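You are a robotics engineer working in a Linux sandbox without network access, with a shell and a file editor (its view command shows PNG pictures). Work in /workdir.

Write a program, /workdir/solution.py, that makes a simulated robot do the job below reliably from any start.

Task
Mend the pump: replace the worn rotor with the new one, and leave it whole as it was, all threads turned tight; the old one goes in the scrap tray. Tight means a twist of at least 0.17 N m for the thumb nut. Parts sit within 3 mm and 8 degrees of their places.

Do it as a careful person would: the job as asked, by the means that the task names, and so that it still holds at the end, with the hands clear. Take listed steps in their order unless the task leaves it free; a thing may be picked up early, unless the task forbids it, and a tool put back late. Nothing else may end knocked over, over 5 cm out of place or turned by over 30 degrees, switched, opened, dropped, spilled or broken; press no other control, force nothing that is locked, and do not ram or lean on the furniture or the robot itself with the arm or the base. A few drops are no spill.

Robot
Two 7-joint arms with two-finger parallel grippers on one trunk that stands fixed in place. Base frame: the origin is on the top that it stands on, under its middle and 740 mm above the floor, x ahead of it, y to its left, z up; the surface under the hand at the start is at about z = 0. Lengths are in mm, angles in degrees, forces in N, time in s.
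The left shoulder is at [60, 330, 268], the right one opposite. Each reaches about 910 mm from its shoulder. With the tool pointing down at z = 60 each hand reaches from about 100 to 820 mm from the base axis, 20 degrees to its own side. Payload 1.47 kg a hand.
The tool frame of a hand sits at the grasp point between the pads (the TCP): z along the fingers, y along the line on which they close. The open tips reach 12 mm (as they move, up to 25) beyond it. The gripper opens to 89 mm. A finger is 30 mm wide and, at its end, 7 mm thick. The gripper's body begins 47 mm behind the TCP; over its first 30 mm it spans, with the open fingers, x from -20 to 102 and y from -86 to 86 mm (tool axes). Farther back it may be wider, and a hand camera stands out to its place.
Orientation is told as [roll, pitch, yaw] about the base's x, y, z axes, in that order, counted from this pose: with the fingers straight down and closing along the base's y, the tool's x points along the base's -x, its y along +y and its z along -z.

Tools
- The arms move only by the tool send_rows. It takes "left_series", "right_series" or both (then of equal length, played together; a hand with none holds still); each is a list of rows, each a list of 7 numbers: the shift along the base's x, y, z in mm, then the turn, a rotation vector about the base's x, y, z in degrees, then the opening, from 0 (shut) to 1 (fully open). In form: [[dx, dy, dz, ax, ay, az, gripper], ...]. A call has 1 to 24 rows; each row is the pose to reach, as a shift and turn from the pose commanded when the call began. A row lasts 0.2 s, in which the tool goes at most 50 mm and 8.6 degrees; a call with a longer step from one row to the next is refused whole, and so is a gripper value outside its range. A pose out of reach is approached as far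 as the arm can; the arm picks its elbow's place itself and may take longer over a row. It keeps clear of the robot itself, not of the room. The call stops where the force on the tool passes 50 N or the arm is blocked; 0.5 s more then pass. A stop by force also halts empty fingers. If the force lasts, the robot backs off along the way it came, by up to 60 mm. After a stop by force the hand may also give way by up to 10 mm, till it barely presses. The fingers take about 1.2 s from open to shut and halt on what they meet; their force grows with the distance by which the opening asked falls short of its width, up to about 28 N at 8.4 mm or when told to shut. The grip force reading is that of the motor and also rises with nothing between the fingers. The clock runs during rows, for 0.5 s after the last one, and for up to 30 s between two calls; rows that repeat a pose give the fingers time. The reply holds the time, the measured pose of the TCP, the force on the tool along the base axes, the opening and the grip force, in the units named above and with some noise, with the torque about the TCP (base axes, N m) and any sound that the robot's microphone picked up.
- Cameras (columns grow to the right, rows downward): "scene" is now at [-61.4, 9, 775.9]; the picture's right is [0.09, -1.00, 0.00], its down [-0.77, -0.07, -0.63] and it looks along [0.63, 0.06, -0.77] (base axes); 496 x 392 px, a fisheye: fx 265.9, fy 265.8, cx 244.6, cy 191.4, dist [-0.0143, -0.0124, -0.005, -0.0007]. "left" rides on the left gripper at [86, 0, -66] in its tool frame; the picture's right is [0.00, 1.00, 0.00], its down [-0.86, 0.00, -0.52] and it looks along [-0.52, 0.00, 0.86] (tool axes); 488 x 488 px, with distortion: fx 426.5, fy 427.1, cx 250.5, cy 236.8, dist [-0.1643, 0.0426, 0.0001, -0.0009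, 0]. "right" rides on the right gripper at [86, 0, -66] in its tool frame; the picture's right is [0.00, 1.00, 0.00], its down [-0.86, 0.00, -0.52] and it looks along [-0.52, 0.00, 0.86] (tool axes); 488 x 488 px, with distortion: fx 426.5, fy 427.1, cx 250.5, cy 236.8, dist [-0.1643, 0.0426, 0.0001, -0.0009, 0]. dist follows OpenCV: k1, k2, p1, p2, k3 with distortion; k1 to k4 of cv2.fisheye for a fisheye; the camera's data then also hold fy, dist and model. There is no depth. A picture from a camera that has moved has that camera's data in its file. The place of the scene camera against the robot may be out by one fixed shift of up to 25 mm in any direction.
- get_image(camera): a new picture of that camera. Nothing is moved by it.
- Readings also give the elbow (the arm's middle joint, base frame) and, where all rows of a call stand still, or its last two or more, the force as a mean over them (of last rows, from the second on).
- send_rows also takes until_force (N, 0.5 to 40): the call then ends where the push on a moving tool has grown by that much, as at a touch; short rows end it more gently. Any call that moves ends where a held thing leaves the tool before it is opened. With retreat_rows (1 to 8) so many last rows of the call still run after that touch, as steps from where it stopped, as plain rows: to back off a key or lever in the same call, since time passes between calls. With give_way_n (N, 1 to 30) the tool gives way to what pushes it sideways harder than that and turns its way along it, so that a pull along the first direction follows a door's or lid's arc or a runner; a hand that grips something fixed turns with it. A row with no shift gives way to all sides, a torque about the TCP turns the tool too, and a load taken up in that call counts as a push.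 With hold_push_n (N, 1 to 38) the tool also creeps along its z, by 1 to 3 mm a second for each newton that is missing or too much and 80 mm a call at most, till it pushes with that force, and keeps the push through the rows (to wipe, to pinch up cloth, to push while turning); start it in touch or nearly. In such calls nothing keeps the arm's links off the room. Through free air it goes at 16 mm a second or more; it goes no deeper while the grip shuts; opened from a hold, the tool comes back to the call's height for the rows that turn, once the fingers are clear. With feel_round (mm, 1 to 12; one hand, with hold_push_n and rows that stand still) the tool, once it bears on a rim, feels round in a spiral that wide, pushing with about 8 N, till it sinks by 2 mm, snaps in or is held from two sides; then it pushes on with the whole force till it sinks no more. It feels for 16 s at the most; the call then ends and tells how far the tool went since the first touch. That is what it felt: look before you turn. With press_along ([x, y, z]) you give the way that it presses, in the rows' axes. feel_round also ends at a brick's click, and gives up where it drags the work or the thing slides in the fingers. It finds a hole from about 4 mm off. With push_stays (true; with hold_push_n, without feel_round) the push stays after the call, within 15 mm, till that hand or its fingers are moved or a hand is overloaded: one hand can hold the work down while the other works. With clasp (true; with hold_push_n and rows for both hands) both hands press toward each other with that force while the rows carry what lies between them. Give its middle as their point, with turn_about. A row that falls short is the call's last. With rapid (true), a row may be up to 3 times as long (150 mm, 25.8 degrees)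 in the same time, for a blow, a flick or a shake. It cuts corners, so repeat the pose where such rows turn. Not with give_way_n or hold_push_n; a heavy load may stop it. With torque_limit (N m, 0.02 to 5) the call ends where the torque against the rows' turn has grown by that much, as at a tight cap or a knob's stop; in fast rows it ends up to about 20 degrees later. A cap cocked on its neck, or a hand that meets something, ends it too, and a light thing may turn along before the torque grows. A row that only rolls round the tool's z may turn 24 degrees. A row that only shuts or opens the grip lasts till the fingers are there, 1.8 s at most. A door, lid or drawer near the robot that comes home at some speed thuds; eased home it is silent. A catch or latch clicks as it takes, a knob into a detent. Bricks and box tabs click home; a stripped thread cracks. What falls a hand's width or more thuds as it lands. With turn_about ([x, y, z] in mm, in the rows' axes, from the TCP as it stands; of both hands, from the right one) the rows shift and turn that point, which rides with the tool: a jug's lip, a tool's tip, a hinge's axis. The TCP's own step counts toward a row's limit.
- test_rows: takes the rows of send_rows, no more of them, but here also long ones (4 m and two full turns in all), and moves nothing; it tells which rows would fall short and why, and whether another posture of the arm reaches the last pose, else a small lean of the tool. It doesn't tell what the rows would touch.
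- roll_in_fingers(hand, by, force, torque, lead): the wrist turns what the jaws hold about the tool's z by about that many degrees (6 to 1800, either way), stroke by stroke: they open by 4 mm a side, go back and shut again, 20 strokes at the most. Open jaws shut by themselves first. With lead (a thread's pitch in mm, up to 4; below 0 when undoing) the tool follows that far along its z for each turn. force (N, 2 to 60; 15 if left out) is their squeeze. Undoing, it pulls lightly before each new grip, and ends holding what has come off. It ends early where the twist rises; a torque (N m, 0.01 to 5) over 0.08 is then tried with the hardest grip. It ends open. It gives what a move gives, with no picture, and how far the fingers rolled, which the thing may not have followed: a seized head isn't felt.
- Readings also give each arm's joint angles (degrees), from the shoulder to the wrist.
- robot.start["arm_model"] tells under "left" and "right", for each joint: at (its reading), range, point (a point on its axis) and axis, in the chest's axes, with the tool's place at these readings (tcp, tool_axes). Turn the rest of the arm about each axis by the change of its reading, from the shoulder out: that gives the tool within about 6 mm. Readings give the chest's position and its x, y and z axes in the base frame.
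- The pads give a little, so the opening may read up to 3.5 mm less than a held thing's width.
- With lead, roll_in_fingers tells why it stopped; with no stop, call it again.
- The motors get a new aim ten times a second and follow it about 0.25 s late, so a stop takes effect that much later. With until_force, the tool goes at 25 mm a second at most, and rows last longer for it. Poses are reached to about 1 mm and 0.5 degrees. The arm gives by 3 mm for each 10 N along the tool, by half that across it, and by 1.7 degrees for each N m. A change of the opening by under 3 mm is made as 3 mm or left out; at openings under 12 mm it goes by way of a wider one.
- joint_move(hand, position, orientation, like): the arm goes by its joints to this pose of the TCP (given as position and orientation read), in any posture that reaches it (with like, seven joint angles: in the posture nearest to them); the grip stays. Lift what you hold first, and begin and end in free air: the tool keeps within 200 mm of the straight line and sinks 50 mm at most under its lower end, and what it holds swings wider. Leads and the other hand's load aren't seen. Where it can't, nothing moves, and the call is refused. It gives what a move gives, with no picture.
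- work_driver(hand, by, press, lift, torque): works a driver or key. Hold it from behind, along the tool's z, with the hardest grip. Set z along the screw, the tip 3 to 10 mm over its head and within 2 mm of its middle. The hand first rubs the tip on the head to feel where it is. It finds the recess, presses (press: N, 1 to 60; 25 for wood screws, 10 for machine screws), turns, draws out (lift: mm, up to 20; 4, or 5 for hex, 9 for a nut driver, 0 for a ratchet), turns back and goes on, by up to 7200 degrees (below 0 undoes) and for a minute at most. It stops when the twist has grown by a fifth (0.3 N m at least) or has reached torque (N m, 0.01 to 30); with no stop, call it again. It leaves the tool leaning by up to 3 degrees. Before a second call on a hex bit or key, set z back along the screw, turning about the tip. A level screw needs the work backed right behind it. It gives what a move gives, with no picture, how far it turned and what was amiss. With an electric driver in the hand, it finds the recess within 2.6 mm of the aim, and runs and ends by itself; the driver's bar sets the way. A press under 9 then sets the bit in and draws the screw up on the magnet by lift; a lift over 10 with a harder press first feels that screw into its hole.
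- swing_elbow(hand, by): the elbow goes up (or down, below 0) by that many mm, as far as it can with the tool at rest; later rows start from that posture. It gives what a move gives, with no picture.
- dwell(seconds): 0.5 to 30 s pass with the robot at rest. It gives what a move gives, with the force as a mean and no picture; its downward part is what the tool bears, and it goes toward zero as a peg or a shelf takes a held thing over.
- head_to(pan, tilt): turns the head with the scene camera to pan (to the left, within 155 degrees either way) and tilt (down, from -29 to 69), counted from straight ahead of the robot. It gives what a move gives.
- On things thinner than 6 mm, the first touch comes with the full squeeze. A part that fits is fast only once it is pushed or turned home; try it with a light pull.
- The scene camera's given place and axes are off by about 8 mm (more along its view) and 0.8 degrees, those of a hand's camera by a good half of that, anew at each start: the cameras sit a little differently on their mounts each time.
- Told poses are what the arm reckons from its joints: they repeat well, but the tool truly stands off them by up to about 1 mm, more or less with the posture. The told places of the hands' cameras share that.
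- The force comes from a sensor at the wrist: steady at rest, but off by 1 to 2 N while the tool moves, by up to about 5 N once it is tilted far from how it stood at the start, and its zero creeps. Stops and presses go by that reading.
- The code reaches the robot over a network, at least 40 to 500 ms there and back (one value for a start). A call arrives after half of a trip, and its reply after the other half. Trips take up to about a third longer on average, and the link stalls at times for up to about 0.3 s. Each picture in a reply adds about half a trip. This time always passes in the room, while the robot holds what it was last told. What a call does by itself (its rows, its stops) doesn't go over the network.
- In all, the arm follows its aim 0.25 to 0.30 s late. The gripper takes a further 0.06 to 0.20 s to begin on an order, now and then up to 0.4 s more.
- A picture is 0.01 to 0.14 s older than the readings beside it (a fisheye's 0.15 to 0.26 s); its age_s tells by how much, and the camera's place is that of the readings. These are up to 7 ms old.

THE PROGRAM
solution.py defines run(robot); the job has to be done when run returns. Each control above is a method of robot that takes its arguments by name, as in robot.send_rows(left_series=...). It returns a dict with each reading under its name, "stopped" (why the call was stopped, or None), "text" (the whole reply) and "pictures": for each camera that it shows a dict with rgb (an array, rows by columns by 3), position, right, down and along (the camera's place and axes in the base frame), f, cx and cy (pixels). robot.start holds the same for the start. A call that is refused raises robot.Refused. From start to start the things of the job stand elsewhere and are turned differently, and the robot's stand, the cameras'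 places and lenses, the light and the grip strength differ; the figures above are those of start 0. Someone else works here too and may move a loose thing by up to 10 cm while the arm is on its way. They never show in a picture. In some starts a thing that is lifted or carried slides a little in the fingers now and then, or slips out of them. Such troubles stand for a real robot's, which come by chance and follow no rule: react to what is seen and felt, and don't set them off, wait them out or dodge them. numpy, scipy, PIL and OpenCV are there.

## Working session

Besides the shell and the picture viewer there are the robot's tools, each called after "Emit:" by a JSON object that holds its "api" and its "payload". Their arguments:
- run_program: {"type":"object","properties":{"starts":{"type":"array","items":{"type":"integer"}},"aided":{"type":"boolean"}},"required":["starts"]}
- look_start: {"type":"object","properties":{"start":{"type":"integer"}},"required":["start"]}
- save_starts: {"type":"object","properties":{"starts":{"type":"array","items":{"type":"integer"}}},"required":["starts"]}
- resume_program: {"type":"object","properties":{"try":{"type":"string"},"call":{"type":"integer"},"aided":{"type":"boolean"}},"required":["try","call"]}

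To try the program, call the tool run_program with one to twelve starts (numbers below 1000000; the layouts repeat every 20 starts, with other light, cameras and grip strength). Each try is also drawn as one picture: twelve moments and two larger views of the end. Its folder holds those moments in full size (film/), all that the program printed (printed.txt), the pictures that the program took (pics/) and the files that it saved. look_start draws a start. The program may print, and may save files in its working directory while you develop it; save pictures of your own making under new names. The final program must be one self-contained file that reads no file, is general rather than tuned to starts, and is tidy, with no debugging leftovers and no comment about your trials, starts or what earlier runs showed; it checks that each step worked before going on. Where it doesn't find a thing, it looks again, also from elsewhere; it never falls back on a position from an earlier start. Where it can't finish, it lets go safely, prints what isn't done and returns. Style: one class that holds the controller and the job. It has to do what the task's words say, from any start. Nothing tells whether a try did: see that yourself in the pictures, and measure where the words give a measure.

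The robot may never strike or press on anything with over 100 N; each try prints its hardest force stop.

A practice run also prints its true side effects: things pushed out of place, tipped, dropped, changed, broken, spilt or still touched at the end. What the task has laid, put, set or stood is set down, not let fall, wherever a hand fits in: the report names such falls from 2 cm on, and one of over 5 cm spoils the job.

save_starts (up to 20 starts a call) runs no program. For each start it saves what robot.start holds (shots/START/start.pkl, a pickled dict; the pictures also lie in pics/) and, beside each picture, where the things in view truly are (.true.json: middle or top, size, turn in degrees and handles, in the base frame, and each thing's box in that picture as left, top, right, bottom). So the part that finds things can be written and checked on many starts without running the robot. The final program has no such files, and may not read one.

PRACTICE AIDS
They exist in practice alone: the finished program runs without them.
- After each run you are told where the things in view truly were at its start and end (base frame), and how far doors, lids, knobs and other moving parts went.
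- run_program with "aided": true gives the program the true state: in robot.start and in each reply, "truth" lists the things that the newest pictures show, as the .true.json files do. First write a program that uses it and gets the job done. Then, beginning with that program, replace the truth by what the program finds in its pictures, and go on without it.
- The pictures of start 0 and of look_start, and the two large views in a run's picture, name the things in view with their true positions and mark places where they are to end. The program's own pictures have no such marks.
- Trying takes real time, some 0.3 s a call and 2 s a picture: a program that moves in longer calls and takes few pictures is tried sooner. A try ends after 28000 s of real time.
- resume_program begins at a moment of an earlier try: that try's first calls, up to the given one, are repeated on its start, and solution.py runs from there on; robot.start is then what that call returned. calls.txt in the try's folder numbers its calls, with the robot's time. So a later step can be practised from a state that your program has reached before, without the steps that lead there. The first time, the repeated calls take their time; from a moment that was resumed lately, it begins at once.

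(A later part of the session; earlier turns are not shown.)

```bash
cd /workdir; sed -n 820,1202p dev/core.py
```

```text
            if other != name and PARTS[other] is part:
                self.blank(view, self.apply(pose, self.solid((14, 2), (14, 20))))
        return view

    def likely_places(self, name):
        """Where to look for a part: where it was, on the pump, and wherever its colour is seen."""
        kind, pump = PARTS[name]['kind'], self.pump['right'][:2, 3]

        def around(xy):
            return self.patches(self.look(name, xy, LOOKOUT), kind, xy - 220, xy + 220)

        if name in self.where:
            yield self.where[name][:2, 3]
            yield from around(self.where[name][:2, 3])
        yield pump
        for pan in (0, 15):
            self.call('head_to', pan=pan, tilt=62)
            yield from self.patches(self.survey(), kind, *BENCH, count=4)
        for side in ((110, 0), (0, -170), (-130, 0), (0, 170)):
            yield from around(pump + side)

    def is_on_pump(self, xy):
        return np.all(abs(self.apply(inv(self.pump['right']), np.r_[xy, 0])[:2]) < (50, 76))

    def inspect(self, name, xy):
        """Looks closely for a part at a place: its pose, how well that is borne out, and a view."""
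        part = PARTS[name]
        if self.is_on_pump(xy) and part is not TRAY:
            views = [self.look(name, xy, 200, anew) for anew in (False, True, True)]
            return *self.examine(views, name, xy, range(62, 87, 6), 72), views[-1]
        for attempt in range(3):
            view = self.look(name, xy)
            places = self.patches(view, part['kind'], xy - 130, xy + 130)
            place = min(places, key=lambda place: norm(place - xy), default=xy)
            radius, step = (24, 3) if part['period'] == 180 else (9, 1.5)
            pose, quality = self.match(view, part['kind'], self.pose(*place), radius, step, part['period'])
            if quality > 0.45 and norm(pose[:2, 3] - xy) > 10 and attempt < 2:
                xy = pose[:2, 3]
            elif quality > 0.75 or part is TRAY or not places or norm(place - xy) > 2 * radius + 25:
                return pose, quality, view
            else:
                views = [view, *(self.look(name, place, anew=True) for _ in range(2))]
                return *self.examine(views, name, place, [2], 2 * radius), view

    def locate(self, name):
        """Finds a loose part, however it lies, and ends over it."""
        part, tried = PARTS[name], []
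        for xy in self.likely_places(name):
            xy = self.pump['right'][:2, 3] if self.is_on_pump(xy) else xy
            if sum(norm(xy - other) < 20 for other in tried) > (not self.is_on_pump(xy)):
                continue
            tried.append(xy)
            pose, quality, view = self.inspect(name, xy)
            if quality < (0.45 if part is TRAY else 0.56):
                continue
            if part is NUT and self.tilt_of(pose) < 20 and self.shows_hole(view, pose):
                pose = pose @ self.pose(z=NUT['height'], pitch=180)
            if part is COVER and abs(self.wrap(self.yaw_of(pose) - self.yaw_of(self.where[name]))) > 90:
                pose = pose @ self.pose(yaw=180)
            if self.tilt_of(pose) < (3 if part is COVER else 8) and pose[2, 3] < 2:
                middle = self.apply(pose, np.array([0, 0, part['height'] / 2]))
                pose = self.pose(*middle[:2], 0, self.yaw_of(pose))
            self.where[name] = pose
            return pose
        raise RuntimeError(f'the {name} is not to be found')

    # ---------------------------------------------------------------- handling

    def check_hold(self):
        if self.held and self.reading('width') < self.gap - 8:
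            name = self.held
            self.let_go(0)
            raise RuntimeError(f'the {name} is not in the fingers')

    def let_go(self, z):
        """Notes that the held part now stands below the hand, at a height."""
        pose = self.measured(self.hand) @ self.hold
        middle = self.apply(pose, np.array([0, 0, PARTS[self.held]['height'] / 2]))
        self.where[self.held] = self.pose(*middle[:2], z, self.yaw_of(pose))
        self.held = None

    def grasp(self, name, pose):
        """Comes down on a part that stands at this pose and takes it."""
        part, xy = PARTS[name], pose[:2, 3]
        z = pose[2, 3] + part['grip']
        yaw = self.stance(xy, z, self.obstacles(name), self.yaw_of(pose), self.squarely(part))
        self.close_on(name, pose, np.r_[xy, z, yaw, 0, 0], OPEN, part['width'] - 4, part['width'] + 4)

    def close_on(self, name, pose, aim, grip, least, most):
        """Takes a part from an aim. The fingers have to halt between two openings."""
        self.travel(aim[:2], *aim[3:5], grip=grip)
        if not self.lower(aim[2]):
            raise RuntimeError(f'the fingers met something on the way to the {name}')
        self.move(grip=0)
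        self.gap = self.reading('width')
        if not least < self.gap < most:
            self.move(grip=grip)
            raise RuntimeError(f'the fingers did not get hold of the {name}')
        self.held, self.hold = name, inv(self.measured(self.hand)) @ pose
        self.hold[1, 3] -= self.apply(self.hold, np.array([0, 0, PARTS[name]['grip'] - 17]))[1]

    def release(self, z):
        self.let_go(z)
        self.move(grip=max(OPEN, (self.gap + 14) / SPAN))

    def lift(self):
        """Draws the held part straight up and off whatever it sits on."""
        name, aim = self.held, self.aim[self.hand]
        z = max(self.headroom([aim])[0], aim[2] + 5)
        if not self.move(z=z, step=5, until_force=15):
            self.lower(aim[2])
            self.release(self.foot())
            raise RuntimeError(f'the {name} does not come free')

    def foot(self):
        return (self.measured(self.hand) @ self.hold)[2, 3]

    def set_down(self, xy, yaw, pitch=0, floor=0):
        """Stands the held part on a level surface, by touch."""
        z = floor - self.underside(pitch)
        self.travel(xy, yaw, pitch)
        if not self.lower(z + 10) or self.lower(z - 12, 3, 3):
            self.tall = np.vstack([self.tall, np.r_[xy, 30]])
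            raise RuntimeError(f'the {self.held} did not come to stand where it should')
        self.release(floor)
        self.go(z=CRUISE)

    def put_aside(self):
        """Sets the held part on a free place, as nearly upright as the hand can lean."""
        xy, yaw = self.free_spot(self.held)
        pitch, _ = self.righting(self.hold[:3, 2])
        if abs(pitch) < 4:
            pitch = 0
        else:
            z = -self.underside(pitch)
            options = self.stances(xy, z, self.obstacles(self.held), pitch=pitch)
            yaw = self.reachable([np.r_[xy, z, yaw, pitch, 0] for yaw, room in options if room > 8])[3]
        self.set_down(xy, yaw, pitch)

    def is_handy(self, name, pose):
        """Whether a part stands upright on the bench, with room for the hand."""
        xy, part = pose[:2, 3], PARTS[name]
        room = self.stances(xy, part['grip'], self.obstacles(name), self.yaw_of(pose), self.squarely(part))[0][1]
        return self.tilt_of(pose) < 1 and pose[2, 3] < 1 and room > 3 and self.spare_reach(self.hand, xy) > -15

    def is_seated(self, name, pose):
        off = inv(self.pump['right'] @ self.seat_of(name)) @ pose
        play = PARTS[name]['slack'] + (THREAD_Z - NUT_Z if PARTS[name] is NUT else 0)
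        return norm(off[:2, 3]) < 3 and off[2, 3] < play and self.tilt_of(off) < (20 if PARTS[name] is NUT else 4)

    def is_scrapped(self, name, pose):
        middle = self.apply(inv(self.where['tray']) @ pose, np.array([0, 0, PARTS[name]['height'] / 2]))
        return name == 'worn rotor' and np.all(abs(middle) < (35, 50, 30))

    def stand_up(self, name):
        """Finds a loose part and, unless it has fallen into its place, sees that it can be taken."""
        for _ in range(6):
            pose = self.locate(name)
            if self.is_seated(name, pose):
                self.fitted.add(name)
            if name in self.fitted or self.is_scrapped(name, pose) or self.is_handy(name, pose):
                return pose
            aims, opening = self.awkward_grasps(name, pose)
            self.close_on(name, pose, self.reachable(aims), opening / SPAN, opening - 26, opening - 4)
            self.lift()
            self.put_aside()
        raise RuntimeError(f'the {name} cannot be stood up')

    def measure_hold(self):
        """Looks at how the held part lies in the fingers, as it may have slid or turned."""
        part, view = PARTS[self.held], self.take(self.hand)
        seen = view['eye'] @ view['hand']

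        def hold(values):
            return self.pose(*values[:3]) @ self.hold @ self.pose(yaw=values[3])

        starts = [(0, 0, -drop, turn) for drop in (0, 2.5)
                  for turn in ((0, -4, 4, -8, 8) if part['period'] else (0,))]
        values, _ = max((self.fit([view], self.shape(part['kind']), lambda v: [seen @ hold(v)],
                                  (1, 0.5, 2, 8), start, (5, 3, 3, 2)) for start in starts),
                        key=lambda item: item[1])
        self.hold = hold(values)

    def over(self, goal, yaw):
        """Place and yaw (next to the given one) of the hand that puts the held part on a goal."""
        yaw = self.wrap(self.yaw_of(goal) - self.yaw_of(self.hold), yaw, PARTS[self.held]['period'] or 1)
        return goal[:3, 3] - self.pose(yaw=yaw)[:3, :3] @ self.hold[:3, 3], yaw

    def insert(self, z):
        """Lowers the held part on to its seat on the pump, whose height is z."""
        name, part = self.held, PARTS[self.held]
        goal = self.pump[self.hand] @ self.seat_of(name)
        goal[2, 3] = z
        costs = {turn: 20 * (part is COVER and turn > 0) for turn in range(0, 360, part['period'] or 15)}
        yaw = self.stance(goal[:2, 3], z + part['grip'], self.obstacles(name),
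                          self.yaw_of(goal) - self.yaw_of(self.hold), costs)
        for radius in (1, 1.5, 2):
            tcp, yaw = self.over(goal, yaw)
            self.travel(tcp[:2], yaw)
            above = self.aim[self.hand][2]
            self.measure_hold()
            tcp, yaw = self.over(goal, yaw)
            ring = [radius * self.pose(yaw=180 + turn)[:2, 0] for turn in (0, 60, -60, 120, -120, 180)]
            for offset in (0, *ring):
                self.go(tcp[:2] + offset, min(self.aim[self.hand][2] + 3, above), yaw)
                self.lower(tcp[2] - 6, step=3)
                if self.foot() < z + part['slack']:
                    self.release(z)
                    self.fitted.add(name)
                    return
        raise RuntimeError(f'the {name} does not go on to its seat')

    # ----------------------------------------------------------------- threads

    def stroke_ends(self, xy):
        """The two yaws between which the wrist works a nut: clockwise end, other end."""
        middle = self.bearing(xy) + SIDE[self.hand] * 180
        return middle - STROKE / 2, middle + STROKE / 2

    def is_caught(self):
        """Whether the gripped nut resists a light pull."""
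        z = self.aim[self.hand][2]
        caught = not self.move(z=z + 3.5, step=1.5, until_force=5)
        if caught:
            self.move(z=z)
        return caught

    def approach_nut(self, xy, yaw, z):
        self.travel(xy, self.stance(xy, z, self.obstacles()), grip=LOOSE)
        self.move(yaw=yaw)
        self.take(self.hand)
        if not self.lower(z):
            raise RuntimeError('the fingers met something on the way to the nut')

    def unscrew(self, name):
        seat = self.pump[self.hand] @ self.seat_of(name)
        xy, z = seat[:2, 3], NUT_Z + NUT['grip']
        first, last = self.stroke_ends(xy)
        self.approach_nut(xy, first, z)
        for stroke in range(16):
            z = min(z + THREAD_PITCH * STROKE / 360, THREAD_Z + NUT['grip'] + 0.5)
            self.move(z=z, yaw=last, grip=0)
            if self.reading('width') < NUT['width'] - 5:
                raise RuntimeError(f'the {name} is not in the fingers')
            if z > THREAD_Z + NUT['grip'] and not self.is_caught():
                self.held, self.hold, self.gap = name, self.pose(z=-NUT['grip']), NUT['width']
                return
            self.move(xy, yaw=first, grip=LOOSE)
        raise RuntimeError(f'the {name} does not come off')

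    def screw_on(self, name):
        """Runs a nut that sits on its stud down the thread, and tightens it."""
        xy = (self.pump[self.hand] @ self.seat_of(name))[:2, 3]
        z = THREAD_Z + NUT['grip']
        last, first = self.stroke_ends(xy)
        if norm(self.aim[self.hand][:3] - [*xy, z]) > 6:
            self.approach_nut(xy, first, z)
        for stroke in range(16):
            self.move(xy, z, first, grip=LOOSE)
            z = max(z - THREAD_PITCH * STROKE / 360, NUT_Z + NUT['grip'])
            ran = self.move(z=z, yaw=last, grip=0, torque_limit=0.12)
            if self.reading('width') < NUT['width'] - 5:
                self.fitted.discard(name)
                raise RuntimeError(f'the {name} is not on its stud')
            if not ran:
                self.move(xy, yaw=first, grip=LOOSE)
                self.gap_under(name)
                if self.tighten(xy):
                    return
        raise RuntimeError(f'the {name} does not come tight')

    def gap_under(self, name):
        """How far the camera sees a nut on its stud stand above its seat."""
        view, seat = self.take(self.hand), self.pump[self.hand] @ self.seat_of(name)
        values, _ = self.fit([view], self.shape('nut'), lambda v: [view['eye'] @ seat @ self.pose(*v)],
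                             (0.3, 0.3, 5), (0, 0, 2), (12, 8, 5, 3, 2))
        return values[2]

    def tighten(self, xy):
        """Turns a nut on in small steps. True once it has borne the full twist thrice."""
        self.move(xy, grip=0)
        rest, twists = self.reading('moment')[2], []
        while len(twists) < 9 and np.sum(np.greater(twists, TIGHT)) < 3:
            self.move(yaw=self.aim[self.hand][3] - 8, turn=4)
            twists.append(self.reading('moment')[2] - max(rest, 0))
        self.move(grip=LOOSE)
        return np.sum(np.greater(twists, TIGHT)) >= 3

    # --------------------------------------------------------------------- job

    def remove(self, name):
        """Takes a part off the pump and lifts it clear."""
        self.use(self.hand_for(self.pump['right'][:2, 3]))
        if PARTS[name] is NUT:
            self.unscrew(name)
        else:
            self.grasp(name, self.pump[self.hand] @ self.seat_of(name))
        self.fitted.discard(name)
        self.lift()

    def take_off(self, name):
        """Stands a nut or the cover on the bench."""
        if name not in self.fitted:
            self.stand_up(name)
        if name in self.fitted:
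            self.remove(name)
            self.put_aside()

    def scrap(self, name):
        """Stands the worn rotor in the tray."""
        if name not in self.fitted and self.is_scrapped(name, self.stand_up(name)):
            return
        xy = self.locate('tray')[:2, 3]
        if name in self.fitted:
            self.remove(name)
        else:
            self.grasp(name, self.stand_up(name))
        yaw = self.stance(xy, TRAY_FLOOR + ROTOR['grip'], self.obstacles(name, 'tray'))
        self.travel(xy, yaw)
        tray, quality = self.match(self.take(self.hand), 'tray', self.where['tray'], 15, 3, 12)
        if quality < 0.3:
            raise RuntimeError('the tray is no longer there')
        self.where['tray'] = tray
        self.set_down(tray[:2, 3], yaw, floor=TRAY_FLOOR)

    def put_on(self, name):
        """Fits a part to the pump; a nut is also screwed tight."""
        if name not in self.fitted:
            pose = self.stand_up(name)
        if name not in self.fitted:
            self.grasp(name, pose)
            self.measure_hold()
            self.insert(THREAD_Z if PARTS[name] is NUT else self.seat_of(name)[2, 3])
        if PARTS[name] is NUT:
            self.screw_on(name)
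        self.go(z=max(CRUISE, self.aim[self.hand][2]))

    def free_hand(self):
        """After a mishap: stands what is held on the bench and lifts the hand clear."""
        if self.held:
            self.put_aside()
        if self.hand:
            self.move(grip=max(OPEN, self.grip[self.hand]))
            self.move(z=max(CRUISE, self.aim[self.hand][2]))

    def withdraw(self):
        """Lets go of what is held and parks the hand."""
        try:
            self.free_hand()
        except (RuntimeError, self.robot.Refused):
            if self.held:
                self.lower(0)
                self.release(self.foot())
        if self.hand:
            self.park(self.hand)

    def run(self):
        steps = [('find the pump and the parts', self.prepare),
                 ('take the right nut off', self.take_off, 'right nut'),
                 ('take the left nut off', self.take_off, 'left nut'),
                 ('take the cover off', self.take_off, 'cover'),
                 ('put the worn rotor in the tray', self.scrap, 'worn rotor'),
                 ('put the new rotor in', self.put_on, 'new rotor'),
                 ('put the cover on', self.put_on, 'cover'),
                 ('screw the right nut on', self.put_on, 'right nut'),
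                 ('screw the left nut on', self.put_on, 'left nut')]
        failures = 0
        while steps and failures < 5 and self.calls < CALL_BUDGET:
            text, step, *arguments = steps[0]
            try:
                if failures:
                    self.free_hand()
                step(*arguments)
                steps, failures = steps[1:], 0
            except (RuntimeError, self.robot.Refused) as trouble:
                print(f'Could not {text}: {trouble}.')
                failures += 1
        self.withdraw()
        print('Not done: ' + ', '.join(step[0] for step in steps) if steps else 'The pump is mended.')


def run(robot):
    PumpRepair(robot).run()
```

```bash
cd /workdir; cat dev/hook.py; cat dev/drop.py; cat dev/build.sh; cat dev/lg.sh; cat dev/t9.py
```

```text
# ======================= development only =======================
import time as _time, pickle as _pickle, traceback as _tb
np.set_printoptions(suppress=True, linewidth=200, precision=2)
def _f(v, n=1): return '[' + ' '.join(('%.' + str(n) + 'f') % x for x in np.ravel(v)) + ']'
def _p(T):
    return 'None' if T is None else _f([*T[:3, 3], *Rotation.from_matrix(T[:3, :3]).as_euler('xyz', degrees=True)[::-1]])
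class Dev(PumpRepair):
    WALL = 1400; MAXCALLS = 600; LOUD = False; TELL = False
    def __init__(s, robot):
        s.t0 = _time.time(); s.pics = []; s.states = {}; s.truth = None; s.log = open('log.txt', 'w')
        super().__init__(robot)
    def say(s, *a, top=False):
        print('%4d %6.1f' % (s.calls, s.state['time_s']), *a, file=s.log, flush=True)
        if top: print('%4d %6.1f' % (s.calls, s.state['time_s']), *a)
    def call(s, control, **kw):
        if _time.time() - s.t0 > s.WALL or s.calls > s.MAXCALLS: raise SystemError('watchdog')
        r = super().call(control, **kw)
        if control == 'get_image':
            c = kw['camera']; p = dict(r['pictures'][c]); p['png'] = cv2.imencode('.png', p.pop('rgb')[:, :, ::-1])[1]
            if c != 'scene': p.update(tcp=s.state[c + '_position'], ori=s.state[c + '_orientation'], width=s.state[c + '_width'])
            p.update(cam=c, truth=r.get('truth'), mount=s.mount[c], pump=dict(s.pump), fitted=set(s.fitted), held=s.held, hold=s.hold, where=dict(s.where), call=s.calls, lens=dict(s.lens))
            s.pics.append(p); s.truth = r.get('truth')
            s.say('PIC', len(s.pics) - 1, c, '; '.join('%s %s y%.0f t%.0f' % (x['name'], _f([*x['centre'][:2], x['foot_top_z'][0]], 0), x['yaw'], x['tilt']) for x in (s.truth or []) if 'centre' in x and x['name'] != 'leaflet'))
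        elif control == 'test_rows':
            s.say('test_rows', _f(list(kw.values())[0][-1], 0), r['text'][:150].replace('\n', ' '))
        else:
            h = s.hand or 'right'; S = s.state
            extra = [l for l in r['text'].split('\n') if l and not l.startswith(('left_', 'right_', 'left joints', 'right joints', 'chest', 'head', 'time_s', 'stops so far'))]
            s.say(control, h[0], {k: v for k, v in kw.items() if 'series' not in k and k not in ('hand', 'like', 'position', 'orientation')} or '', 'p', _f(S[h + '_position'] + s.bias[h]), 'o', _f(S[h + '_orientation']), 'F', _f(S[h + '_contact_force']), 'M', _f(S[h + '_moment'], 2), 'w', S[h + '_width'], 'g', S[h + '_gripper_force'], 'j', _f(S[h + '_joint angles'], 0), ' | '.join(x[:200] for x in extra).replace("the force on the tool changed by as much as was asked; the commanded pose now lies on the row's line, as far along as the tool got", 'TOUCH'))
            odd = [x for x in extra if 'as much as was asked' not in x and 'torque grew' not in x]
            if odd and control != 'dwell': s.say('  !!', control, ' | '.join(odd).replace('; the commanded pose is now the measured one', '')[:200], top=s.LOUD)
        return r
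    def match(s, view, kind, *a, **k):
        P, q = super().match(view, kind, *a, **k); s.say('   match', kind, _p(P), 'q %.2f' % q); return P, q
    def examine(s, views, name, *a, **k):
        t = _time.process_time(); P, q = super().examine(views, name, *a, **k); s.say('   examine', name, _p(P), 'tilt %.0f q %.2f (%.0f s)' % (s.tilt_of(P), q, _time.process_time() - t), top=s.TELL); return P, q
    def gap_under(s, name):
        g = super().gap_under(name); s.say('GAP', name, '%.2f q %.2f' % (g, s.lastq)); return g
    def fit(s, *a, **k):
        v, q = super().fit(*a, **k); s.lastq = q; return v, q
    def calibrate(s, hand):
        super().calibrate(hand); s.say('CAL', hand, 'mount', _p(s.mount[hand]), 'pump', _p(s.pump[hand]), 'lens', _f(s.lens[hand][:3,3],2), 'q %.2f' % s.lastq)
    def measure_hold(s):
        old = s.hold; super().measure_hold(); s.say('HOLD', s.held, _p(old), '->', _p(s.hold), 'world', _p(s.measured(s.hand) @ s.hold))
    def run(s):
        try: super().run()
        except BaseException: print('CRASH', _tb.format_exc()[-400:]); s.say(_tb.format_exc())
        s.say('END wall %.0f' % (_time.time() - s.t0), top=True)
        _pickle.dump(s.pics, open('pics.pkl', 'wb')); _pickle.dump(s.states, open('states.pkl', 'wb'))
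def _trace(name):
    def f(s, *a, **k):
        if name in ('take_off', 'scrap', 'put_on', 'free_hand', 'locate', 'insert', 'screw_on'): s.states[s.calls, name] = _pickle.dumps({k: v for k, v in vars(s).items() if k not in ('robot', 'state', 'log', 'pics', 'states', 't0', 'truth')})
        s.say('>>', name, *[_p(x) if getattr(x, 'shape', 0) == (4, 4) else '%.2f' % x if isinstance(x, float) else x for x in a]); return getattr(PumpRepair, name)(s, *a, **k)
    setattr(Dev, name, f)
for _n in TRACE: 
    if hasattr(PumpRepair, _n): _trace(_n)
def run(robot):
    Dev(robot).run()

import random as _r
TRUE={'nut':'thumb nut','cover':'pump cover','rotor':'new rotor','worn':'worn rotor'}
class Drop(Dev):
    """injects drops at a random row of a carry"""
    P=0.6; HIGH=0.6; fuse=None; washeld=None; WALL=2400; MAXCALLS=1100; lost=None
    LIMIT={'nut':2,'cover':2,'rotor':1,'worn':1}
    def call(s,control,**kw):
        if not hasattr(s,'rng'): s.rng=_r.Random(int(sum(s.state['right_position'])*1000+s.robot.start['pictures']['scene']['rgb'].sum())); s.count={}
        if s.held!=s.washeld:
            s.washeld=s.held; s.fuse=None
            if s.held and s.count.get(s.held,0)<s.LIMIT[PARTS[s.held]['kind']] and s.rng.random()<s.P:
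                s.high=s.rng.random()<s.HIGH; s.fuse=s.rng.uniform(0,1.3 if s.high else 3.5)
        if control=='send_rows' and s.held and s.fuse is not None:
            key=s.hand+'_series'; rows=kw[key]; k=99; pump=s.pump['right'][:2,3]
            for i,r in enumerate(rows):
                z=s.foot()+r[2]; over=s.is_on_pump(s.aim[s.hand][:2]+r[:2]); seat=s.seat_of(s.held)[2,3]
                if (z>seat+22 if over else z>25) and (over or not s.high):
                    s.fuse-=0.2
                    if s.fuse<0: k=i; break
            if k<99:
                k=min(k,len(rows)-1); rows=[list(r) for r in rows[:k+2]]; g=(s.gap+6)/89
                for r in rows[k:]: r[6]=g
                kw[key]=rows; s.fuse=None; s.count[s.held]=s.count.get(s.held,0)+1
                r=super().call(control,**kw); s.lost=s.held
                s.say('DROP',s.held,_f(s.reading('position')-s.pump['right'][:3,3],0),top=True)
                s.grip[s.hand]=0; r=super().call(control,**{key:[[0]*7]}); r['stopped']='the held thing left the tool'
                return r
        r=super().call(control,**kw)
        return r
    def locate(s,name):
        n=s.calls
        try: pose=super().locate(name)
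        except RuntimeError:
            ts=[t for t in s.truth if t['name']==TRUE.get(PARTS[name]['kind']) and 'centre' in t]; s.say('NOTFOUND',name,[(t['centre'],t['tilt']) for t in ts],top=True); raise
        ts=[t for t in s.truth or [] if t['name']==TRUE.get(PARTS[name]['kind']) and 'centre' in t]
        if ts:
            mid=s.apply(pose,np.array([0,0,PARTS[name]['height']/2])); t=min(ts,key=lambda t:norm(mid-t['centre'])); e=norm(mid-t['centre']); de=abs(s.tilt_of(pose)-t['tilt'])
            if s.lost==name or t['tilt']>2 or e>3 or de>8:
                s.say('FOUND',name,'at',_f(t['centre']-s.pump['right'][:3,3],0),'tilt',t['tilt'],'in',s.calls-n,'calls',('WRONG e %.1f tilt %.0f'%(e,s.tilt_of(pose)) if e>3 or de>8 else ''),top=True)
        s.lost=None
        return pose
def run(robot): Drop(robot).run()
#!/bin/bash
cd /workdir
{ cat dev/core.py; echo; echo "TRACE='take_off scrap put_on locate inspect stand_up close_on set_down insert unscrew screw_on tighten free_hand survey park'.split()"; cat dev/hook.py; for f in "$@"; do cat $f; done; } > solution.py
python3 -c "import solution"
#!/bin/bash
# lg.sh run from to
awk -v a=$2 -v b=$3 '$1>=a && $1<=b' /workdir/runs/$1/log.txt | grep -v '  !! ' | sed -e 's/ j \[[^]]*\]//; s/; scrap tray[^;]*//; s/ M \[[^]]*\]//; s/send_rows //; s/until_force/uf/; s/; the commanded pose.*//; s/stopped in row/row/; s/(right hand)://; s/(left hand)://' | cut -c1-${4:-190}
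from off import *
o=Off(); ims=[]
def add(run,i,sc=0.8):
    P=pickle.load(open(f'/workdir/runs/{run}/pics.pkl','rb')); p=P[i]; v=o.load(p,p['cam'])
    items=[]
    if p['held']: items=[(core.PARTS[p['held']]['kind'],v['hand']@p['hold'])]
    im=o.draw(v,items,sc); cv2.putText(im,f'{run} #{i}',(3,14),0,0.5,(0,255,0),1); ims.append(im)
for a in sys.argv[2:]:
    r,i=a.split(':'); add(r,int(i))
cv2.imwrite('/workdir/dev/a.png',grid(ims,int(sys.argv[1])))
```

```bash
cd /workdir; grep -h GAP runs/018_*/log.txt; bash dev/lg.sh 018_start46 95 170 200
```

```text
 249  655.8 GAP right nut 0.27 q 1.00
 302  787.2 GAP left nut -0.14 q 1.00
 228  616.0 GAP right nut 0.13 q 0.97
 243  635.8 GAP right nut 0.08 q 1.00
 258  655.7 GAP right nut 0.13 q 1.00
 298  761.0 GAP left nut -0.09 q 1.00
 246  603.7 GAP right nut -0.03 q 0.99
 189  476.2 GAP right nut -0.11 q 1.00
 231  578.2 GAP left nut 0.24 q 0.99
 263  653.6 GAP right nut 0.35 q 0.97
 335  824.0 GAP left nut 0.14 q 0.99
 282  788.7 GAP right nut 0.96 q 0.97
 323  902.8 GAP left nut 0.57 q 1.00
  95  264.6 r {'uf': 15} p [234.1 -89.8 83.6] o [-0.2 -20.1 0.2] F [0.2 0.0 0.6] w 30.8 g 0.0 
  95  264.6 DROP left nut [-76 -41 84]
  96  266.1 r  p [234.1 -89.5 83.8] o [-0.2 -20.1 0.3] F [0.1 0.1 0.2] w 0.0 g 22.9 
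  96  266.1 >> free_hand
  97  267.8 r  p [234.1 -89.5 83.7] o [-0.2 -20.1 0.3] F [-0.1 -0.2 0.1] w 43.9 g 0.0 
  98  269.1 r  p [234.3 -90.2 149.7] o [0.3 -20.3 0.2] F [0.0 -0.3 0.2] w 43.9 g 0.1 
  98  269.1 >> take_off left nut
  98  269.1 >> stand_up left nut
  98  269.1 >> locate left nut
  98  269.1 >> inspect left nut [236.66 -89.62]
  99  270.6 r  p [237.8 -89.2 150.5] o [0.0 -0.1 0.0] F [-0.2 0.0 -0.1] w 43.9 g 0.0 
 100  270.6 PIC 15 right new rotor [450 -273 0] y152 t0; pump cover [310 -50 74] y-90 t0; thumb nut [235 -94 0] y-156 t180; thumb nut [190 -54 0] y155 t0; worn rotor [310 -50 56] y-90 t0
 100  270.6    match nut [234.8 -93.1 0.0 -0.0 0.0 0.0] q 0.90
 100  270.6 FOUND left nut at [-75 -45 10] tilt 180 in 2 calls 
 101  270.6 test_rows [-5 -4 -119 -0 -20 0 0] every row is in reach
 101  270.6 >> close_on left nut [234.8 -93.1 19.0 180.0 0.0 180.0] [231.97 -93.08  31.38  -0.   -20.     0.  ] 0.42 11.00 33.00
 102  274.2 r  p [231.3 -93.8 149.9] o [0.1 -19.9 0.3] F [-0.1 0.0 0.4] w 36.7 g 0.1 
 103  279.5 r {'uf': 6} p [231.6 -93.2 40.8] o [0.1 -19.8 0.3] F [-0.2 -0.4 0.4] w 36.7 g 0.1 
 104  280.6 r {'uf': 6} p [231.2 -93.5 30.6] o [0.1 -19.8 0.3] F [0.1 -0.2 0.0] w 36.7 g 0.1 
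 105  282.1 r  p [231.3 -93.5 30.7] o [0.1 -19.8 0.3] F [-0.1 -0.1 0.9] w 24.8 g 28.4 
 106  286.4 r {'uf': 15} p [231.5 -93.7 111.5] o [0.1 -19.8 0.3] F [-0.2 -0.3 0.1] w 24.8 g 28.0 
 107  286.4 test_rows [-42 111 -86 67 39 -105 0] every row is in reach
 107  286.4 >> set_down [190  18] -120.00 45.00
 108  291.9 r  p [189.5 17.9 79.6] o [-0.1 21.2 -48.3] F [-0.2 -0.1 -0.3] w 24.8 g 28.2 
 109  297.1 r  p [189.6 17.7 74.6] o [0.3 44.9 -119.5] F [0.2 -0.3 0.6] w 24.8 g 27.1 
 110  299.6 r {'uf': 6} p [189.1 17.8 35.2] o [0.3 44.8 -119.4] F [0.3 -0.3 0.6] w 24.8 g 28.3 
 111  301.5 r {'uf': 3} p [189.7 17.6 27.9] o [0.3 44.8 -119.5] F [0.0 -0.5 1.1] w 24.8 g 27.7 row 6  TOUCH
 112  302.8 r  p [189.7 17.6 27.9] o [0.3 44.8 -119.5] F [-0.1 -0.3 0.9] w 44.8 g 0.1 
 113  304.5 r  p [189.2 17.5 149.8] o [-0.2 44.9 -120.1] F [0.3 -0.3 1.0] w 44.8 g 0.0 
 113  304.5 >> locate left nut
 113  304.5 >> inspect left nut [198.47  32.89]
 114  309.1 r  p [197.6 32.6 150.7] o [-0.1 0.1 15.6] F [-0.1 -0.1 0.1] w 44.8 g 0.1 
 115  309.1 PIC 16 right new rotor [450 -273 0] y152 t0; pump cover [310 -50 74] y-90 t0; thumb nut [209 50 0] y76 t180; thumb nut [190 -54 0] y155 t0; worn rotor [310 -50 56] y-90 t0
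 115  309.1    match nut [208.4 50.0 0.0 0.0 0.0 0.0] q 1.00
 116  310.6 r  p [208.4 49.7 149.1] o [-0.2 0.1 0.0] F [0.3 -0.1 0.6] w 44.8 g 0.0 
 117  310.6 PIC 17 right new rotor [450 -273 0] y152 t0; pump cover [310 -50 74] y-90 t0; thumb nut [209 50 0] y76 t180; thumb nut [190 -54 0] y155 t0; worn rotor [310 -50 56] y-90 t0
 117  310.6    match nut [208.2 50.1 0.0 -0.0 0.0 0.0] q 0.98
 117  310.6 FOUND left nut at [-101 99 10] tilt 180 in 4 calls 
 118  310.6 test_rows [-13 8 -122 102 -27 -177 0] right hand would fall short: row 15 (row 15: the arm would meet the other arm; short by 1.0 mm and 5.0 degrees; another posture of the arm reaches the
 119  310.6 test_rows [-2 2 -119 -8 -29 -29 0] every row is in reach
 119  310.6 >> close_on left nut [208.2 50.1 19.0 180.0 0.0 180.0] [206.32  51.23  30.82 -30.   -30.     0.  ] 0.42 11.00 33.00
 120  314.9 r  p [207.5 51.5 150.1] o [0.1 -30.4 -30.0] F [0.5 -0.4 0.0] w 36.7 g 0.1 
 121  320.2 r {'uf': 6} p [206.7 51.6 41.2] o [0.1 -30.3 -29.9] F [0.2 -0.3 0.5] w 36.7 g 0.0 
 122  321.3 r {'uf': 6} p [206.4 51.3 31.4] o [0.1 -30.3 -30.0] F [0.1 -0.3 0.3] w 36.7 g 0.1 
 123  322.8 r  p [206.5 51.4 31.3] o [0.1 -30.3 -30.0] F [0.0 -0.4 0.5] w 23.9 g 28.0 
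 124  324.1 r {'uf': 15} p [206.6 51.0 38.6] o [0.1 -30.3 -30.0] F [0.0 -0.2 0.1] w 23.9 g 27.3 
 125  324.1 test_rows [-16 3 -17 74 31 -63 0] every row is in reach
 125  324.1 >> set_down [190  54] -105.00 45.00
 126  329.2 r  p [190.7 54.3 75.8] o [0.0 44.5 -104.9] F [0.2 -0.5 0.6] w 23.9 g 27.9 
 127  332.0 r {'uf': 6} p [190.6 54.0 31.3] o [0.0 44.5 -105.0] F [0.1 -0.3 0.6] w 23.9 g 27.8 
 128  333.5 r {'uf': 3} p [190.4 54.5 28.6] o [0.0 44.5 -104.9] F [-0.1 -0.5 1.1] w 23.9 g 27.7 row 4  TOUCH
 129  334.8 r  p [190.4 54.5 28.6] o [0.0 44.5 -104.9] F [0.1 -0.2 0.6] w 44.5 g 0.1 
 130  336.4 r  p [190.7 53.7 149.7] o [0.0 44.5 -104.9] F [0.0 -0.6 0.1] w 44.5 g 0.0 
 130  336.4 >> locate left nut
 130  336.4 >> inspect left nut [195.63  74.32]
 131  341.5 r  p [195.7 74.6 150.2] o [0.1 -0.2 23.8] F [-0.1 0.0 0.4] w 44.5 g 0.1 
 132  341.5 PIC 18 right new rotor [450 -273 0] y152 t0; pump cover [310 -50 74] y-90 t0; thumb nut [191 71 -5] y-20 t90; thumb nut [190 -54 0] y155 t0; worn rotor [310 -50 56] y-90 t0
 132  341.5    match nut [192.4 73.8 0.0 0.0 0.0 0.0] q 0.41
 133  343.9 r  p [191.6 72.3 149.4] o [0.1 -0.3 -96.3] F [0.1 0.0 0.3] w 44.5 g 0.0 
 134  343.9 PIC 19 right new rotor [450 -273 0] y152 t0; pump cover [310 -50 74] y-90 t0; thumb nut [191 71 -5] y-20 t90; thumb nut [190 -54 0] y155 t0; worn rotor [310 -50 56] y-90 t0
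 135  346.3 r  p [191.0 72.5 150.3] o [0.0 0.1 143.7] F [0.1 -0.2 0.2] w 44.5 g 0.1 
 136  346.3 PIC 20 right new rotor [450 -273 0] y152 t0; pump cover [310 -50 74] y-90 t0; thumb nut [191 71 -5] y-20 t90; thumb nut [190 -54 0] y155 t0; worn rotor [310 -50 56] y-90 t0
 136  346.3    examine left nut [187.3 63.1 12.8 -19.2 0.0 -89.0] tilt 89 q 0.94 (0 s)
 136  346.3 FOUND left nut at [-119 120 13] tilt 90 in 6 calls 
 137  346.3 test_rows [-2 -2 -118 -7 22 106 0] every row is in reach
 137  346.3 >> close_on left nut [187.3 63.1 12.8 -19.2 0.0 -89.0] [ 189.75   70.01   32.07 -109.22  -20.      0.  ] 0.42 11.00 33.00
 138  352.2 r  p [190.5 70.4 150.4] o [-0.2 -20.0 -109.0] F [0.0 0.1 0.3] w 37.6 g 0.1 
 139  357.5 r {'uf': 6} p [190.1 69.7 41.9] o [-0.2 -20.0 -109.1] F [0.1 0.4 0.1] w 37.6 g 0.1 
 140  358.6 r {'uf': 6} p [190.0 70.1 31.6] o [-0.2 -20.0 -109.1] F [0.4 0.1 0.4] w 37.6 g 0.0 
 141  360.1 r  p [189.9 70.1 31.7] o [-0.2 -20.0 -109.1] F [0.2 0.0 0.2] w 23.9 g 28.0 
 142  361.4 r {'uf': 15} p [190.1 69.9 37.6] o [-0.2 -20.0 -109.1] F [-0.1 -0.5 -0.2] w 23.9 g 27.4 
 143  361.4 test_rows [0 -16 -20 17 -74 -101 0] right hand would fall short: row 14, 15, 16 (row 14: the arm would meet the other arm; short by 2.0 mm and 3.0 degrees; another posture of the arm rea
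 144  361.4 test_rows [0 -16 -20 26 -69 -89 0] every row is in reach
 144  361.4 >> set_down [190  54] -210.00 45.00
 145  367.1 r  p [190.5 54.4 129.9] o [-0.3 29.5 -174.8] F [0.4 -0.3 0.5] w 23.9 g 27.8 
 146  369.9 r  p [190.8 54.1 72.4] o [-0.2 45.3 149.8] F [0.4 -0.2 0.1] w 23.9 g 27.6 
 147  372.6 r {'uf': 6} p [190.1 54.5 28.4] o [-0.1 45.3 150.0] F [-0.5 -1.0 2.8] w 23.9 g 27.7 
 148  373.9 r {'uf': 3} p [189.8 54.6 28.4] o [-0.2 45.2 149.9] F [0.0 -0.4 0.8] w 23.9 g 27.6 row 3  TOUCH
 149  375.4 r  p [189.9 54.5 28.4] o [-0.2 45.2 149.9] F [0.2 -0.2 0.0] w 44.5 g 0.0 
 150  376.9 r  p [190.4 54.2 113.7] o [-0.3 45.1 149.9] F [0.5 0.0 0.3] w 44.5 g 0.1 right hand out of reach, approached as far as the arm can: row 4 (row 4: the arm would meet the other arm; short by
 150  376.9 >> free_hand
 151  378.0 r  p [190.4 54.2 113.2] o [-0.2 45.2 149.9] F [0.2 -0.4 0.2] w 44.5 g 0.1 right hand out of reach, approached as far as the arm can: row 2 (row 2: the arm would meet the other arm; short b
 151  378.0 >> take_off left nut
 151  378.0 >> stand_up left nut
 151  378.0 >> locate left nut
 151  378.0 >> inspect left nut [205.21  45.7 ]
 152  379.2 r  p [190.4 54.2 113.2] o [-0.2 45.2 149.9] F [0.2 -0.2 0.2] w 44.5 g 0.1 right hand out of reach, approached as far as the arm can: row 2 (row 2: the arm would meet the other arm; short b
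 153  379.2 PIC 21 right new rotor [450 -273 0] y152 t0; pump cover [310 -50 74] y-90 t0; thumb nut [201 45 0] y-161 t0; thumb nut [190 -54 0] y155 t0; worn rotor [310 -50 56] y-90 t0
 153  379.2    match nut [200.0 45.2 0.0 -0.0 0.0 0.0] q 0.98
 153  379.2 >> take_off cover
 153  379.2 >> close_on cover [309.8 -49.2 74.0 0.3 0.0 0.0] [309.77 -49.17 107.     0.3    0.     0.  ] 0.50 24.20 32.20
 154  380.6 r  p [190.5 54.3 113.4] o [-0.2 45.2 149.9] F [0.1 -0.4 0.2] w 44.5 g 0.2 right hand out of reach, approached as far as the arm can: row 2 (row 2: the arm would meet the other arm; short b
 154  380.6 >> free_hand
 155  381.7 r  p [190.5 54.3 113.4] o [-0.2 45.2 149.9] F [0.3 -0.6 0.0] w 44.5 g 0.0 right hand out of reach, approached as far as the arm can: row 2 (row 2: the arm would meet the other arm; short b
 155  381.7 >> take_off cover
 155  381.7 >> close_on cover [309.8 -49.2 74.0 0.3 0.0 0.0] [309.77 -49.17 107.     0.3    0.     0.  ] 0.50 24.20 32.20
 156  382.8 r  p [190.5 54.3 113.4] o [-0.2 45.2 149.9] F [0.2 -0.3 0.1] w 44.5 g 0.1 right hand out of reach, approached as far as the arm can: row 2 (row 2: the arm would meet the other arm; short b
 156  382.8 >> free_hand
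 157  383.9 r  p [190.5 54.3 113.4] o [-0.2 45.2 149.9] F [0.2 -0.4 0.0] w 44.5 g 0.1 right hand out of reach, approached as far as the arm can: row 2 (row 2: the arm would meet the other arm; short b
 157  383.9 >> take_off cover
 157  383.9 >> close_on cover [309.8 -49.2 74.0 0.3 0.0 0.0] [309.77 -49.17 107.     0.3    0.     0.  ] 0.50 24.20 32.20
 158  385.1 r  p [190.5 54.3 113.4] o [-0.2 45.2 149.9] F [0.2 -0.2 0.3] w 44.5 g 0.0 right hand out of reach, approached as far as the arm can: row 2 (row 2: the arm would meet the other arm; short b
 158  385.1 >> free_hand
 159  386.2 r  p [190.5 54.3 113.4] o [-0.2 45.2 149.9] F [0.2 -0.4 0.1] w 44.5 g 0.1 right hand out of reach, approached as far as the arm can: row 2 (row 2: the arm would meet the other arm; short b
 159  386.2 >> take_off cover
 159  386.2 >> close_on cover [309.8 -49.2 74.0 0.3 0.0 0.0] [309.77 -49.17 107.     0.3    0.     0.  ] 0.50 24.20 32.20
 160  387.3 r  p [190.5 54.3 113.4] o [-0.2 45.2 149.9] F [0.0 -0.4 0.1] w 44.5 g 0.1 right hand out of reach, approached as far as the arm can: row 2 (row 2: the arm would meet the other arm; short b
 160  387.3 >> free_hand
 161  388.4 r  p [190.5 54.3 113.4] o [-0.2 45.2 149.9] F [0.1 -0.3 0.0] w 44.5 g 0.1 right hand out of reach, approached as far as the arm can: row 2 (row 2: the arm would meet the other arm; short b
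 161  388.4 >> take_off cover
 161  388.4 >> close_on cover [309.8 -49.2 74.0 0.3 0.0 0.0] [309.77 -49.17 107.     0.3    0.     0.  ] 0.50 24.20 32.20
 162  389.6 r  p [190.5 54.3 113.4] o [-0.2 45.2 149.9] F [0.2 -0.4 -0.1] w 44.5 g 0.0 right hand out of reach, approached as far as the arm can: row 2 (row 2: the arm would meet the other arm; short 
 162  389.6 >> free_hand
 163  390.7 r  p [190.5 54.3 113.4] o [-0.2 45.2 149.9] F [0.1 -0.5 0.0] w 44.5 g 0.0 right hand out of reach, approached as far as the arm can: row 2 (row 2: the arm would meet the other arm; short b
 163  390.7 >> park right
 164  391.8 r  p [190.5 54.3 113.4] o [-0.2 45.2 149.9] F [-0.1 -0.4 0.0] w 44.5 g 0.0 right hand out of reach, approached as far as the arm can: row 2 (row 2: the arm would meet the other arm; short 
 165  398.0 r  p [260.2 -500.7 320.1] o [-0.2 0.0 150.3] F [0.1 0.1 0.4] w 88.7 g 0.1 
 166  402.1 joint_move r  p [260.2 -499.4 320.1] o [0.0 0.0 -85.4] F [0.1 -0.2 0.5] w 88.7 g 0.1 
 166  402.1 END wall 502
```

```bash
cd /workdir; bash dev/lg.sh 018_start48 262 312 200; cat runs/018_start48/printed.txt | tail -12
```

```text
 262  629.7 r  p [311.8 51.0 131.4] o [0.0 0.3 0.9] F [-0.7 0.4 -0.6] w 24.8 g 27.5 
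 263  629.7 PIC 42 right new rotor [310 0 56] y-90 t0; pump cover [310 0 74] y-90 t0; thumb nut [310 52 103] y-89 t0; thumb nut [310 -52 79] y70 t0; worn rotor [289 250 4] y-75 t0
 263  629.7 HOLD left nut [-0.8 0.1 -27.7 74.2 -0.1 -0.3] -> [-0.7 0.1 -27.9 75.4 -0.1 -0.3] world [311.2 51.3 103.2 76.3 0.0 0.0]
 264  631.5 r  p [312.0 51.5 130.9] o [0.3 0.3 0.4] F [-0.2 0.6 -0.2] w 30.7 g 0.0 
 264  631.5 DROP left nut [1 53 131]
 265  632.9 r  p [312.0 51.5 130.9] o [0.3 0.3 0.4] F [-0.2 0.7 -0.2] w 0.0 g 23.0 
 265  632.9 >> free_hand
 266  634.9 r  p [312.0 51.5 130.8] o [0.3 0.3 0.4] F [-0.5 0.7 -0.3] w 44.8 g 0.0 
 267  636.0 r  p [311.8 50.8 150.3] o [-0.1 -0.2 0.4] F [-0.4 0.4 -0.5] w 44.8 g 0.1 
 267  636.0 >> put_on left nut
 267  636.0 >> stand_up left nut
 267  636.0 >> locate left nut
 267  636.0 >> inspect left nut [310.89  -1.09]
 268  639.6 r  p [310.5 -1.3 200.5] o [0.0 -0.3 -59.3] F [-0.4 0.8 -0.5] w 88.8 g 0.0 
 269  639.6 PIC 43 right new rotor [310 0 56] y-90 t0; pump cover [310 0 74] y-90 t0; thumb nut [398 201 -5] y-158 t90; thumb nut [310 -52 79] y70 t0; worn rotor [289 250 4] y-75 t0
 270  641.8 r  p [310.7 -1.1 199.4] o [0.0 0.3 -179.3] F [-0.4 0.4 -0.5] w 88.8 g 0.1 
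 271  641.8 PIC 44 right new rotor [310 0 56] y-90 t0; pump cover [310 0 74] y-90 t0; thumb nut [398 201 -5] y-158 t90; thumb nut [310 -52 79] y70 t0; worn rotor [289 250 4] y-75 t0
 272  644.8 r  p [311.3 -1.5 199.9] o [0.0 -0.1 31.3] F [-0.6 0.8 -0.1] w 88.8 g 0.0 
 273  644.8 PIC 45 right new rotor [310 0 56] y-90 t0; pump cover [310 0 74] y-90 t0; thumb nut [398 201 -5] y-158 t90; thumb nut [310 -52 79] y70 t0; worn rotor [289 250 4] y-75 t0
 273  644.8    examine left nut [321.4 -0.7 68.6 -0.0 57.2 2.0] tilt 57 q 0.33 (2 s)
 274  648.7 r  p [310.6 52.1 250.3] o [0.0 -0.2 0.8] F [-0.5 0.6 -0.7] w 88.8 g 0.0 
 275  648.7 PIC 46 right new rotor [310 0 56] y-90 t0; pump cover [310 0 74] y-90 t0; thumb nut [398 201 -5] y-158 t90; thumb nut [310 -52 79] y70 t0; worn rotor [289 250 4] y-75 t0
 275  648.7 >> inspect left nut [394.22 194.04]
 275  648.7 >> park right
 276  652.9 r  p [260.2 -500.4 319.3] o [0.3 0.2 0.8] F [-0.2 0.6 -0.2] w 88.8 g 0.1 
 277  656.9 joint_move r  p [261.1 -500.8 320.1] o [0.0 -0.1 -85.4] F [-0.6 0.6 0.1] w 88.8 g 0.0 
 278  660.8 l  p [394.8 192.9 149.5] o [0.2 0.0 15.9] F [0.5 0.3 0.2] w 44.8 g 0.0 
 279  660.8 PIC 47 left new rotor [310 0 56] y-90 t0; pump cover [310 0 74] y-90 t0; thumb nut [398 201 -5] y-158 t90; thumb nut [310 -52 79] y70 t0; worn rotor [289 250 4] y-75 t0
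 279  660.8    match nut [399.9 197.0 0.0 0.0 0.0 0.0] q 0.40
 280  664.9 l  p [398.4 198.8 150.2] o [0.0 0.2 136.0] F [0.1 0.1 0.1] w 44.8 g 0.1 
 281  664.9 PIC 48 left new rotor [310 0 56] y-90 t0; pump cover [310 0 74] y-90 t0; thumb nut [398 201 -5] y-158 t90; thumb nut [310 -52 79] y70 t0; worn rotor [289 250 4] y-75 t0; glove box [680 530
 282  666.9 l  p [398.5 197.9 149.3] o [-0.1 -0.4 -149.1] F [0.3 -0.1 0.2] w 44.8 g 0.0 
 283  666.9 PIC 49 left new rotor [310 0 56] y-90 t0; pump cover [310 0 74] y-90 t0; thumb nut [398 201 -5] y-158 t90; thumb nut [310 -52 79] y70 t0; worn rotor [289 250 4] y-75 t0
 283  666.9    examine left nut [395.6 208.1 12.0 21.5 0.0 89.8] tilt 90 q 0.84 (0 s)
 283  666.9 FOUND left nut at [87 202 13] tilt 90 in 16 calls 
 284  666.9 test_rows [1 1 -119 11 32 -97 0] every row is in reach
 284  666.9 >> close_on left nut [395.6 208.1 12.0 21.5 0.0 89.8] [399.53 198.11  31.27 111.54 -30.     0.  ] 0.42 11.00 33.00
 285  672.5 l  p [399.4 197.9 150.7] o [-0.2 -29.9 111.3] F [0.1 0.1 -0.1] w 36.8 g 0.0 
 286  677.7 l {'uf': 6} p [399.6 198.1 41.8] o [0.0 -29.9 111.3] F [0.2 0.0 0.1] w 36.8 g 0.1 
 287  678.7 l {'uf': 6} p [399.6 198.3 32.1] o [0.0 -29.9 111.3] F [-0.1 -0.1 0.1] w 36.8 g 0.1 
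 288  680.1 l  p [399.6 198.3 32.1] o [0.0 -29.9 111.3] F [-0.1 -0.1 0.2] w 24.0 g 28.1 
 289  682.0 l {'uf': 15} p [399.3 198.4 51.9] o [0.0 -29.9 111.3] F [0.0 0.2 -0.1] w 24.0 g 27.5 
 290  682.0 test_rows [-6 -0 -34 -74 37 -81 0] every row is in reach
 290  682.0 >> set_down [394 198] 15.00 45.00
 291  687.4 l  p [393.8 198.9 73.1] o [-0.4 42.1 21.5] F [0.2 0.0 0.1] w 24.0 g 28.0 
 292  688.2 l  p [394.4 198.4 73.2] o [-0.4 45.0 14.7] F [0.1 0.4 0.0] w 24.0 g 28.1 
 293  691.5 l {'uf': 6} p [394.1 197.8 29.3] o [-0.4 45.0 14.8] F [0.0 0.4 1.0] w 24.0 g 27.9 row 11  TOUCH
 293  691.5 >> free_hand
 294  691.5 test_rows [24 48 -12 -0 0 30 0] every row is in reach
 294  691.5 >> set_down [418 246] 45.00 45.00
 295  695.9 l  p [418.5 246.4 73.2] o [-0.8 45.2 44.5] F [0.5 -0.1 -0.1] w 24.0 g 28.3 
 296  699.0 l {'uf': 6} p [417.8 246.2 29.3] o [-0.6 45.2 44.6] F [-0.2 0.3 0.8] w 24.0 g 28.2 row 11  TOUCH
 296  699.0 >> free_hand
 297  699.0 test_rows [-24 48 -12 0 0 0 0] every row is in reach
 297  699.0 >> set_down [394 294] 45.00 45.00
 298  701.8 l  p [394.1 294.4 59.0] o [-0.7 45.1 44.6] F [0.1 0.2 0.0] w 24.0 g 27.9 
 299  704.4 l {'uf': 6} p [394.2 294.4 29.2] o [-0.6 45.1 44.7] F [-0.2 0.3 1.1] w 24.0 g 28.5 row 8  TOUCH
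 299  704.4 >> free_hand
 300  704.4 test_rows [-12 60 -12 -0 -0 15 0] every row is in reach
 300  704.4 >> set_down [382 354] 60.00 45.00
 301  707.1 l  p [382.2 354.2 59.1] o [-0.5 45.2 59.6] F [0.0 0.1 0.0] w 24.0 g 27.1 
 302  709.7 l {'uf': 6} p [382.4 354.4 29.4] o [-0.4 45.2 59.6] F [0.0 0.1 0.7] w 24.0 g 28.1 row 8  TOUCH
 302  709.7 >> free_hand
 303  709.7 test_rows [-24 48 -12 0 0 15 0] every row is in reach
 303  709.7 >> set_down [358 402] 75.00 45.00
 304  712.1 l  p [357.7 402.5 59.1] o [-0.5 45.2 74.6] F [0.0 -0.1 -0.2] w 24.0 g 27.9 
 305  714.6 l {'uf': 6} p [358.4 402.2 29.2] o [-0.5 45.2 74.6] F [0.1 0.0 0.9] w 24.0 g 27.9 row 8  TOUCH
 306  715.8 l {'uf': 6} p [358.4 402.4 29.2] o [-0.5 45.1 74.6] F [-0.3 0.4 0.6] w 24.0 g 28.3 row 3  TOUCH
 307  717.0 l  p [358.4 402.4 29.2] o [-0.5 45.1 74.6] F [0.0 0.1 0.1] w 44.5 g 0.1 
 307  717.0 >> park left
 308  719.0 l  p [357.2 402.0 200.1] o [-0.5 45.1 74.7] F [-0.1 0.1 0.1] w 44.5 g 0.0 
 309  722.1 l  p [259.6 500.0 319.6] o [-0.3 0.2 74.9] F [0.1 -0.1 0.0] w 88.8 g 0.0 
 310  723.4 joint_move l  p [260.8 499.2 321.1] o [0.0 0.1 85.5] F [-0.1 0.0 0.1] w 88.8 g 0.1 
 310  723.4 END wall 917
 167  416.4 DROP new rotor [47 -131 145]
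Could not put the new rotor in: the new rotor is not in the fingers.
 178  432.4 FOUND new rotor at [65 -100 21] tilt 8 in 8 calls 
 264  631.5 DROP left nut [1 53 131]
Could not screw the left nut on: the left nut is not in the fingers.
 283  666.9 FOUND left nut at [87 202 13] tilt 90 in 16 calls 
Could not screw the left nut on: the left nut did not come to stand where it should.
Could not screw the left nut on: the left nut did not come to stand where it should.
Could not screw the left nut on: the left nut did not come to stand where it should.
Could not screw the left nut on: the left nut did not come to stand where it should.
Not done: screw the left nut on
 310  723.4 END wall 917
```

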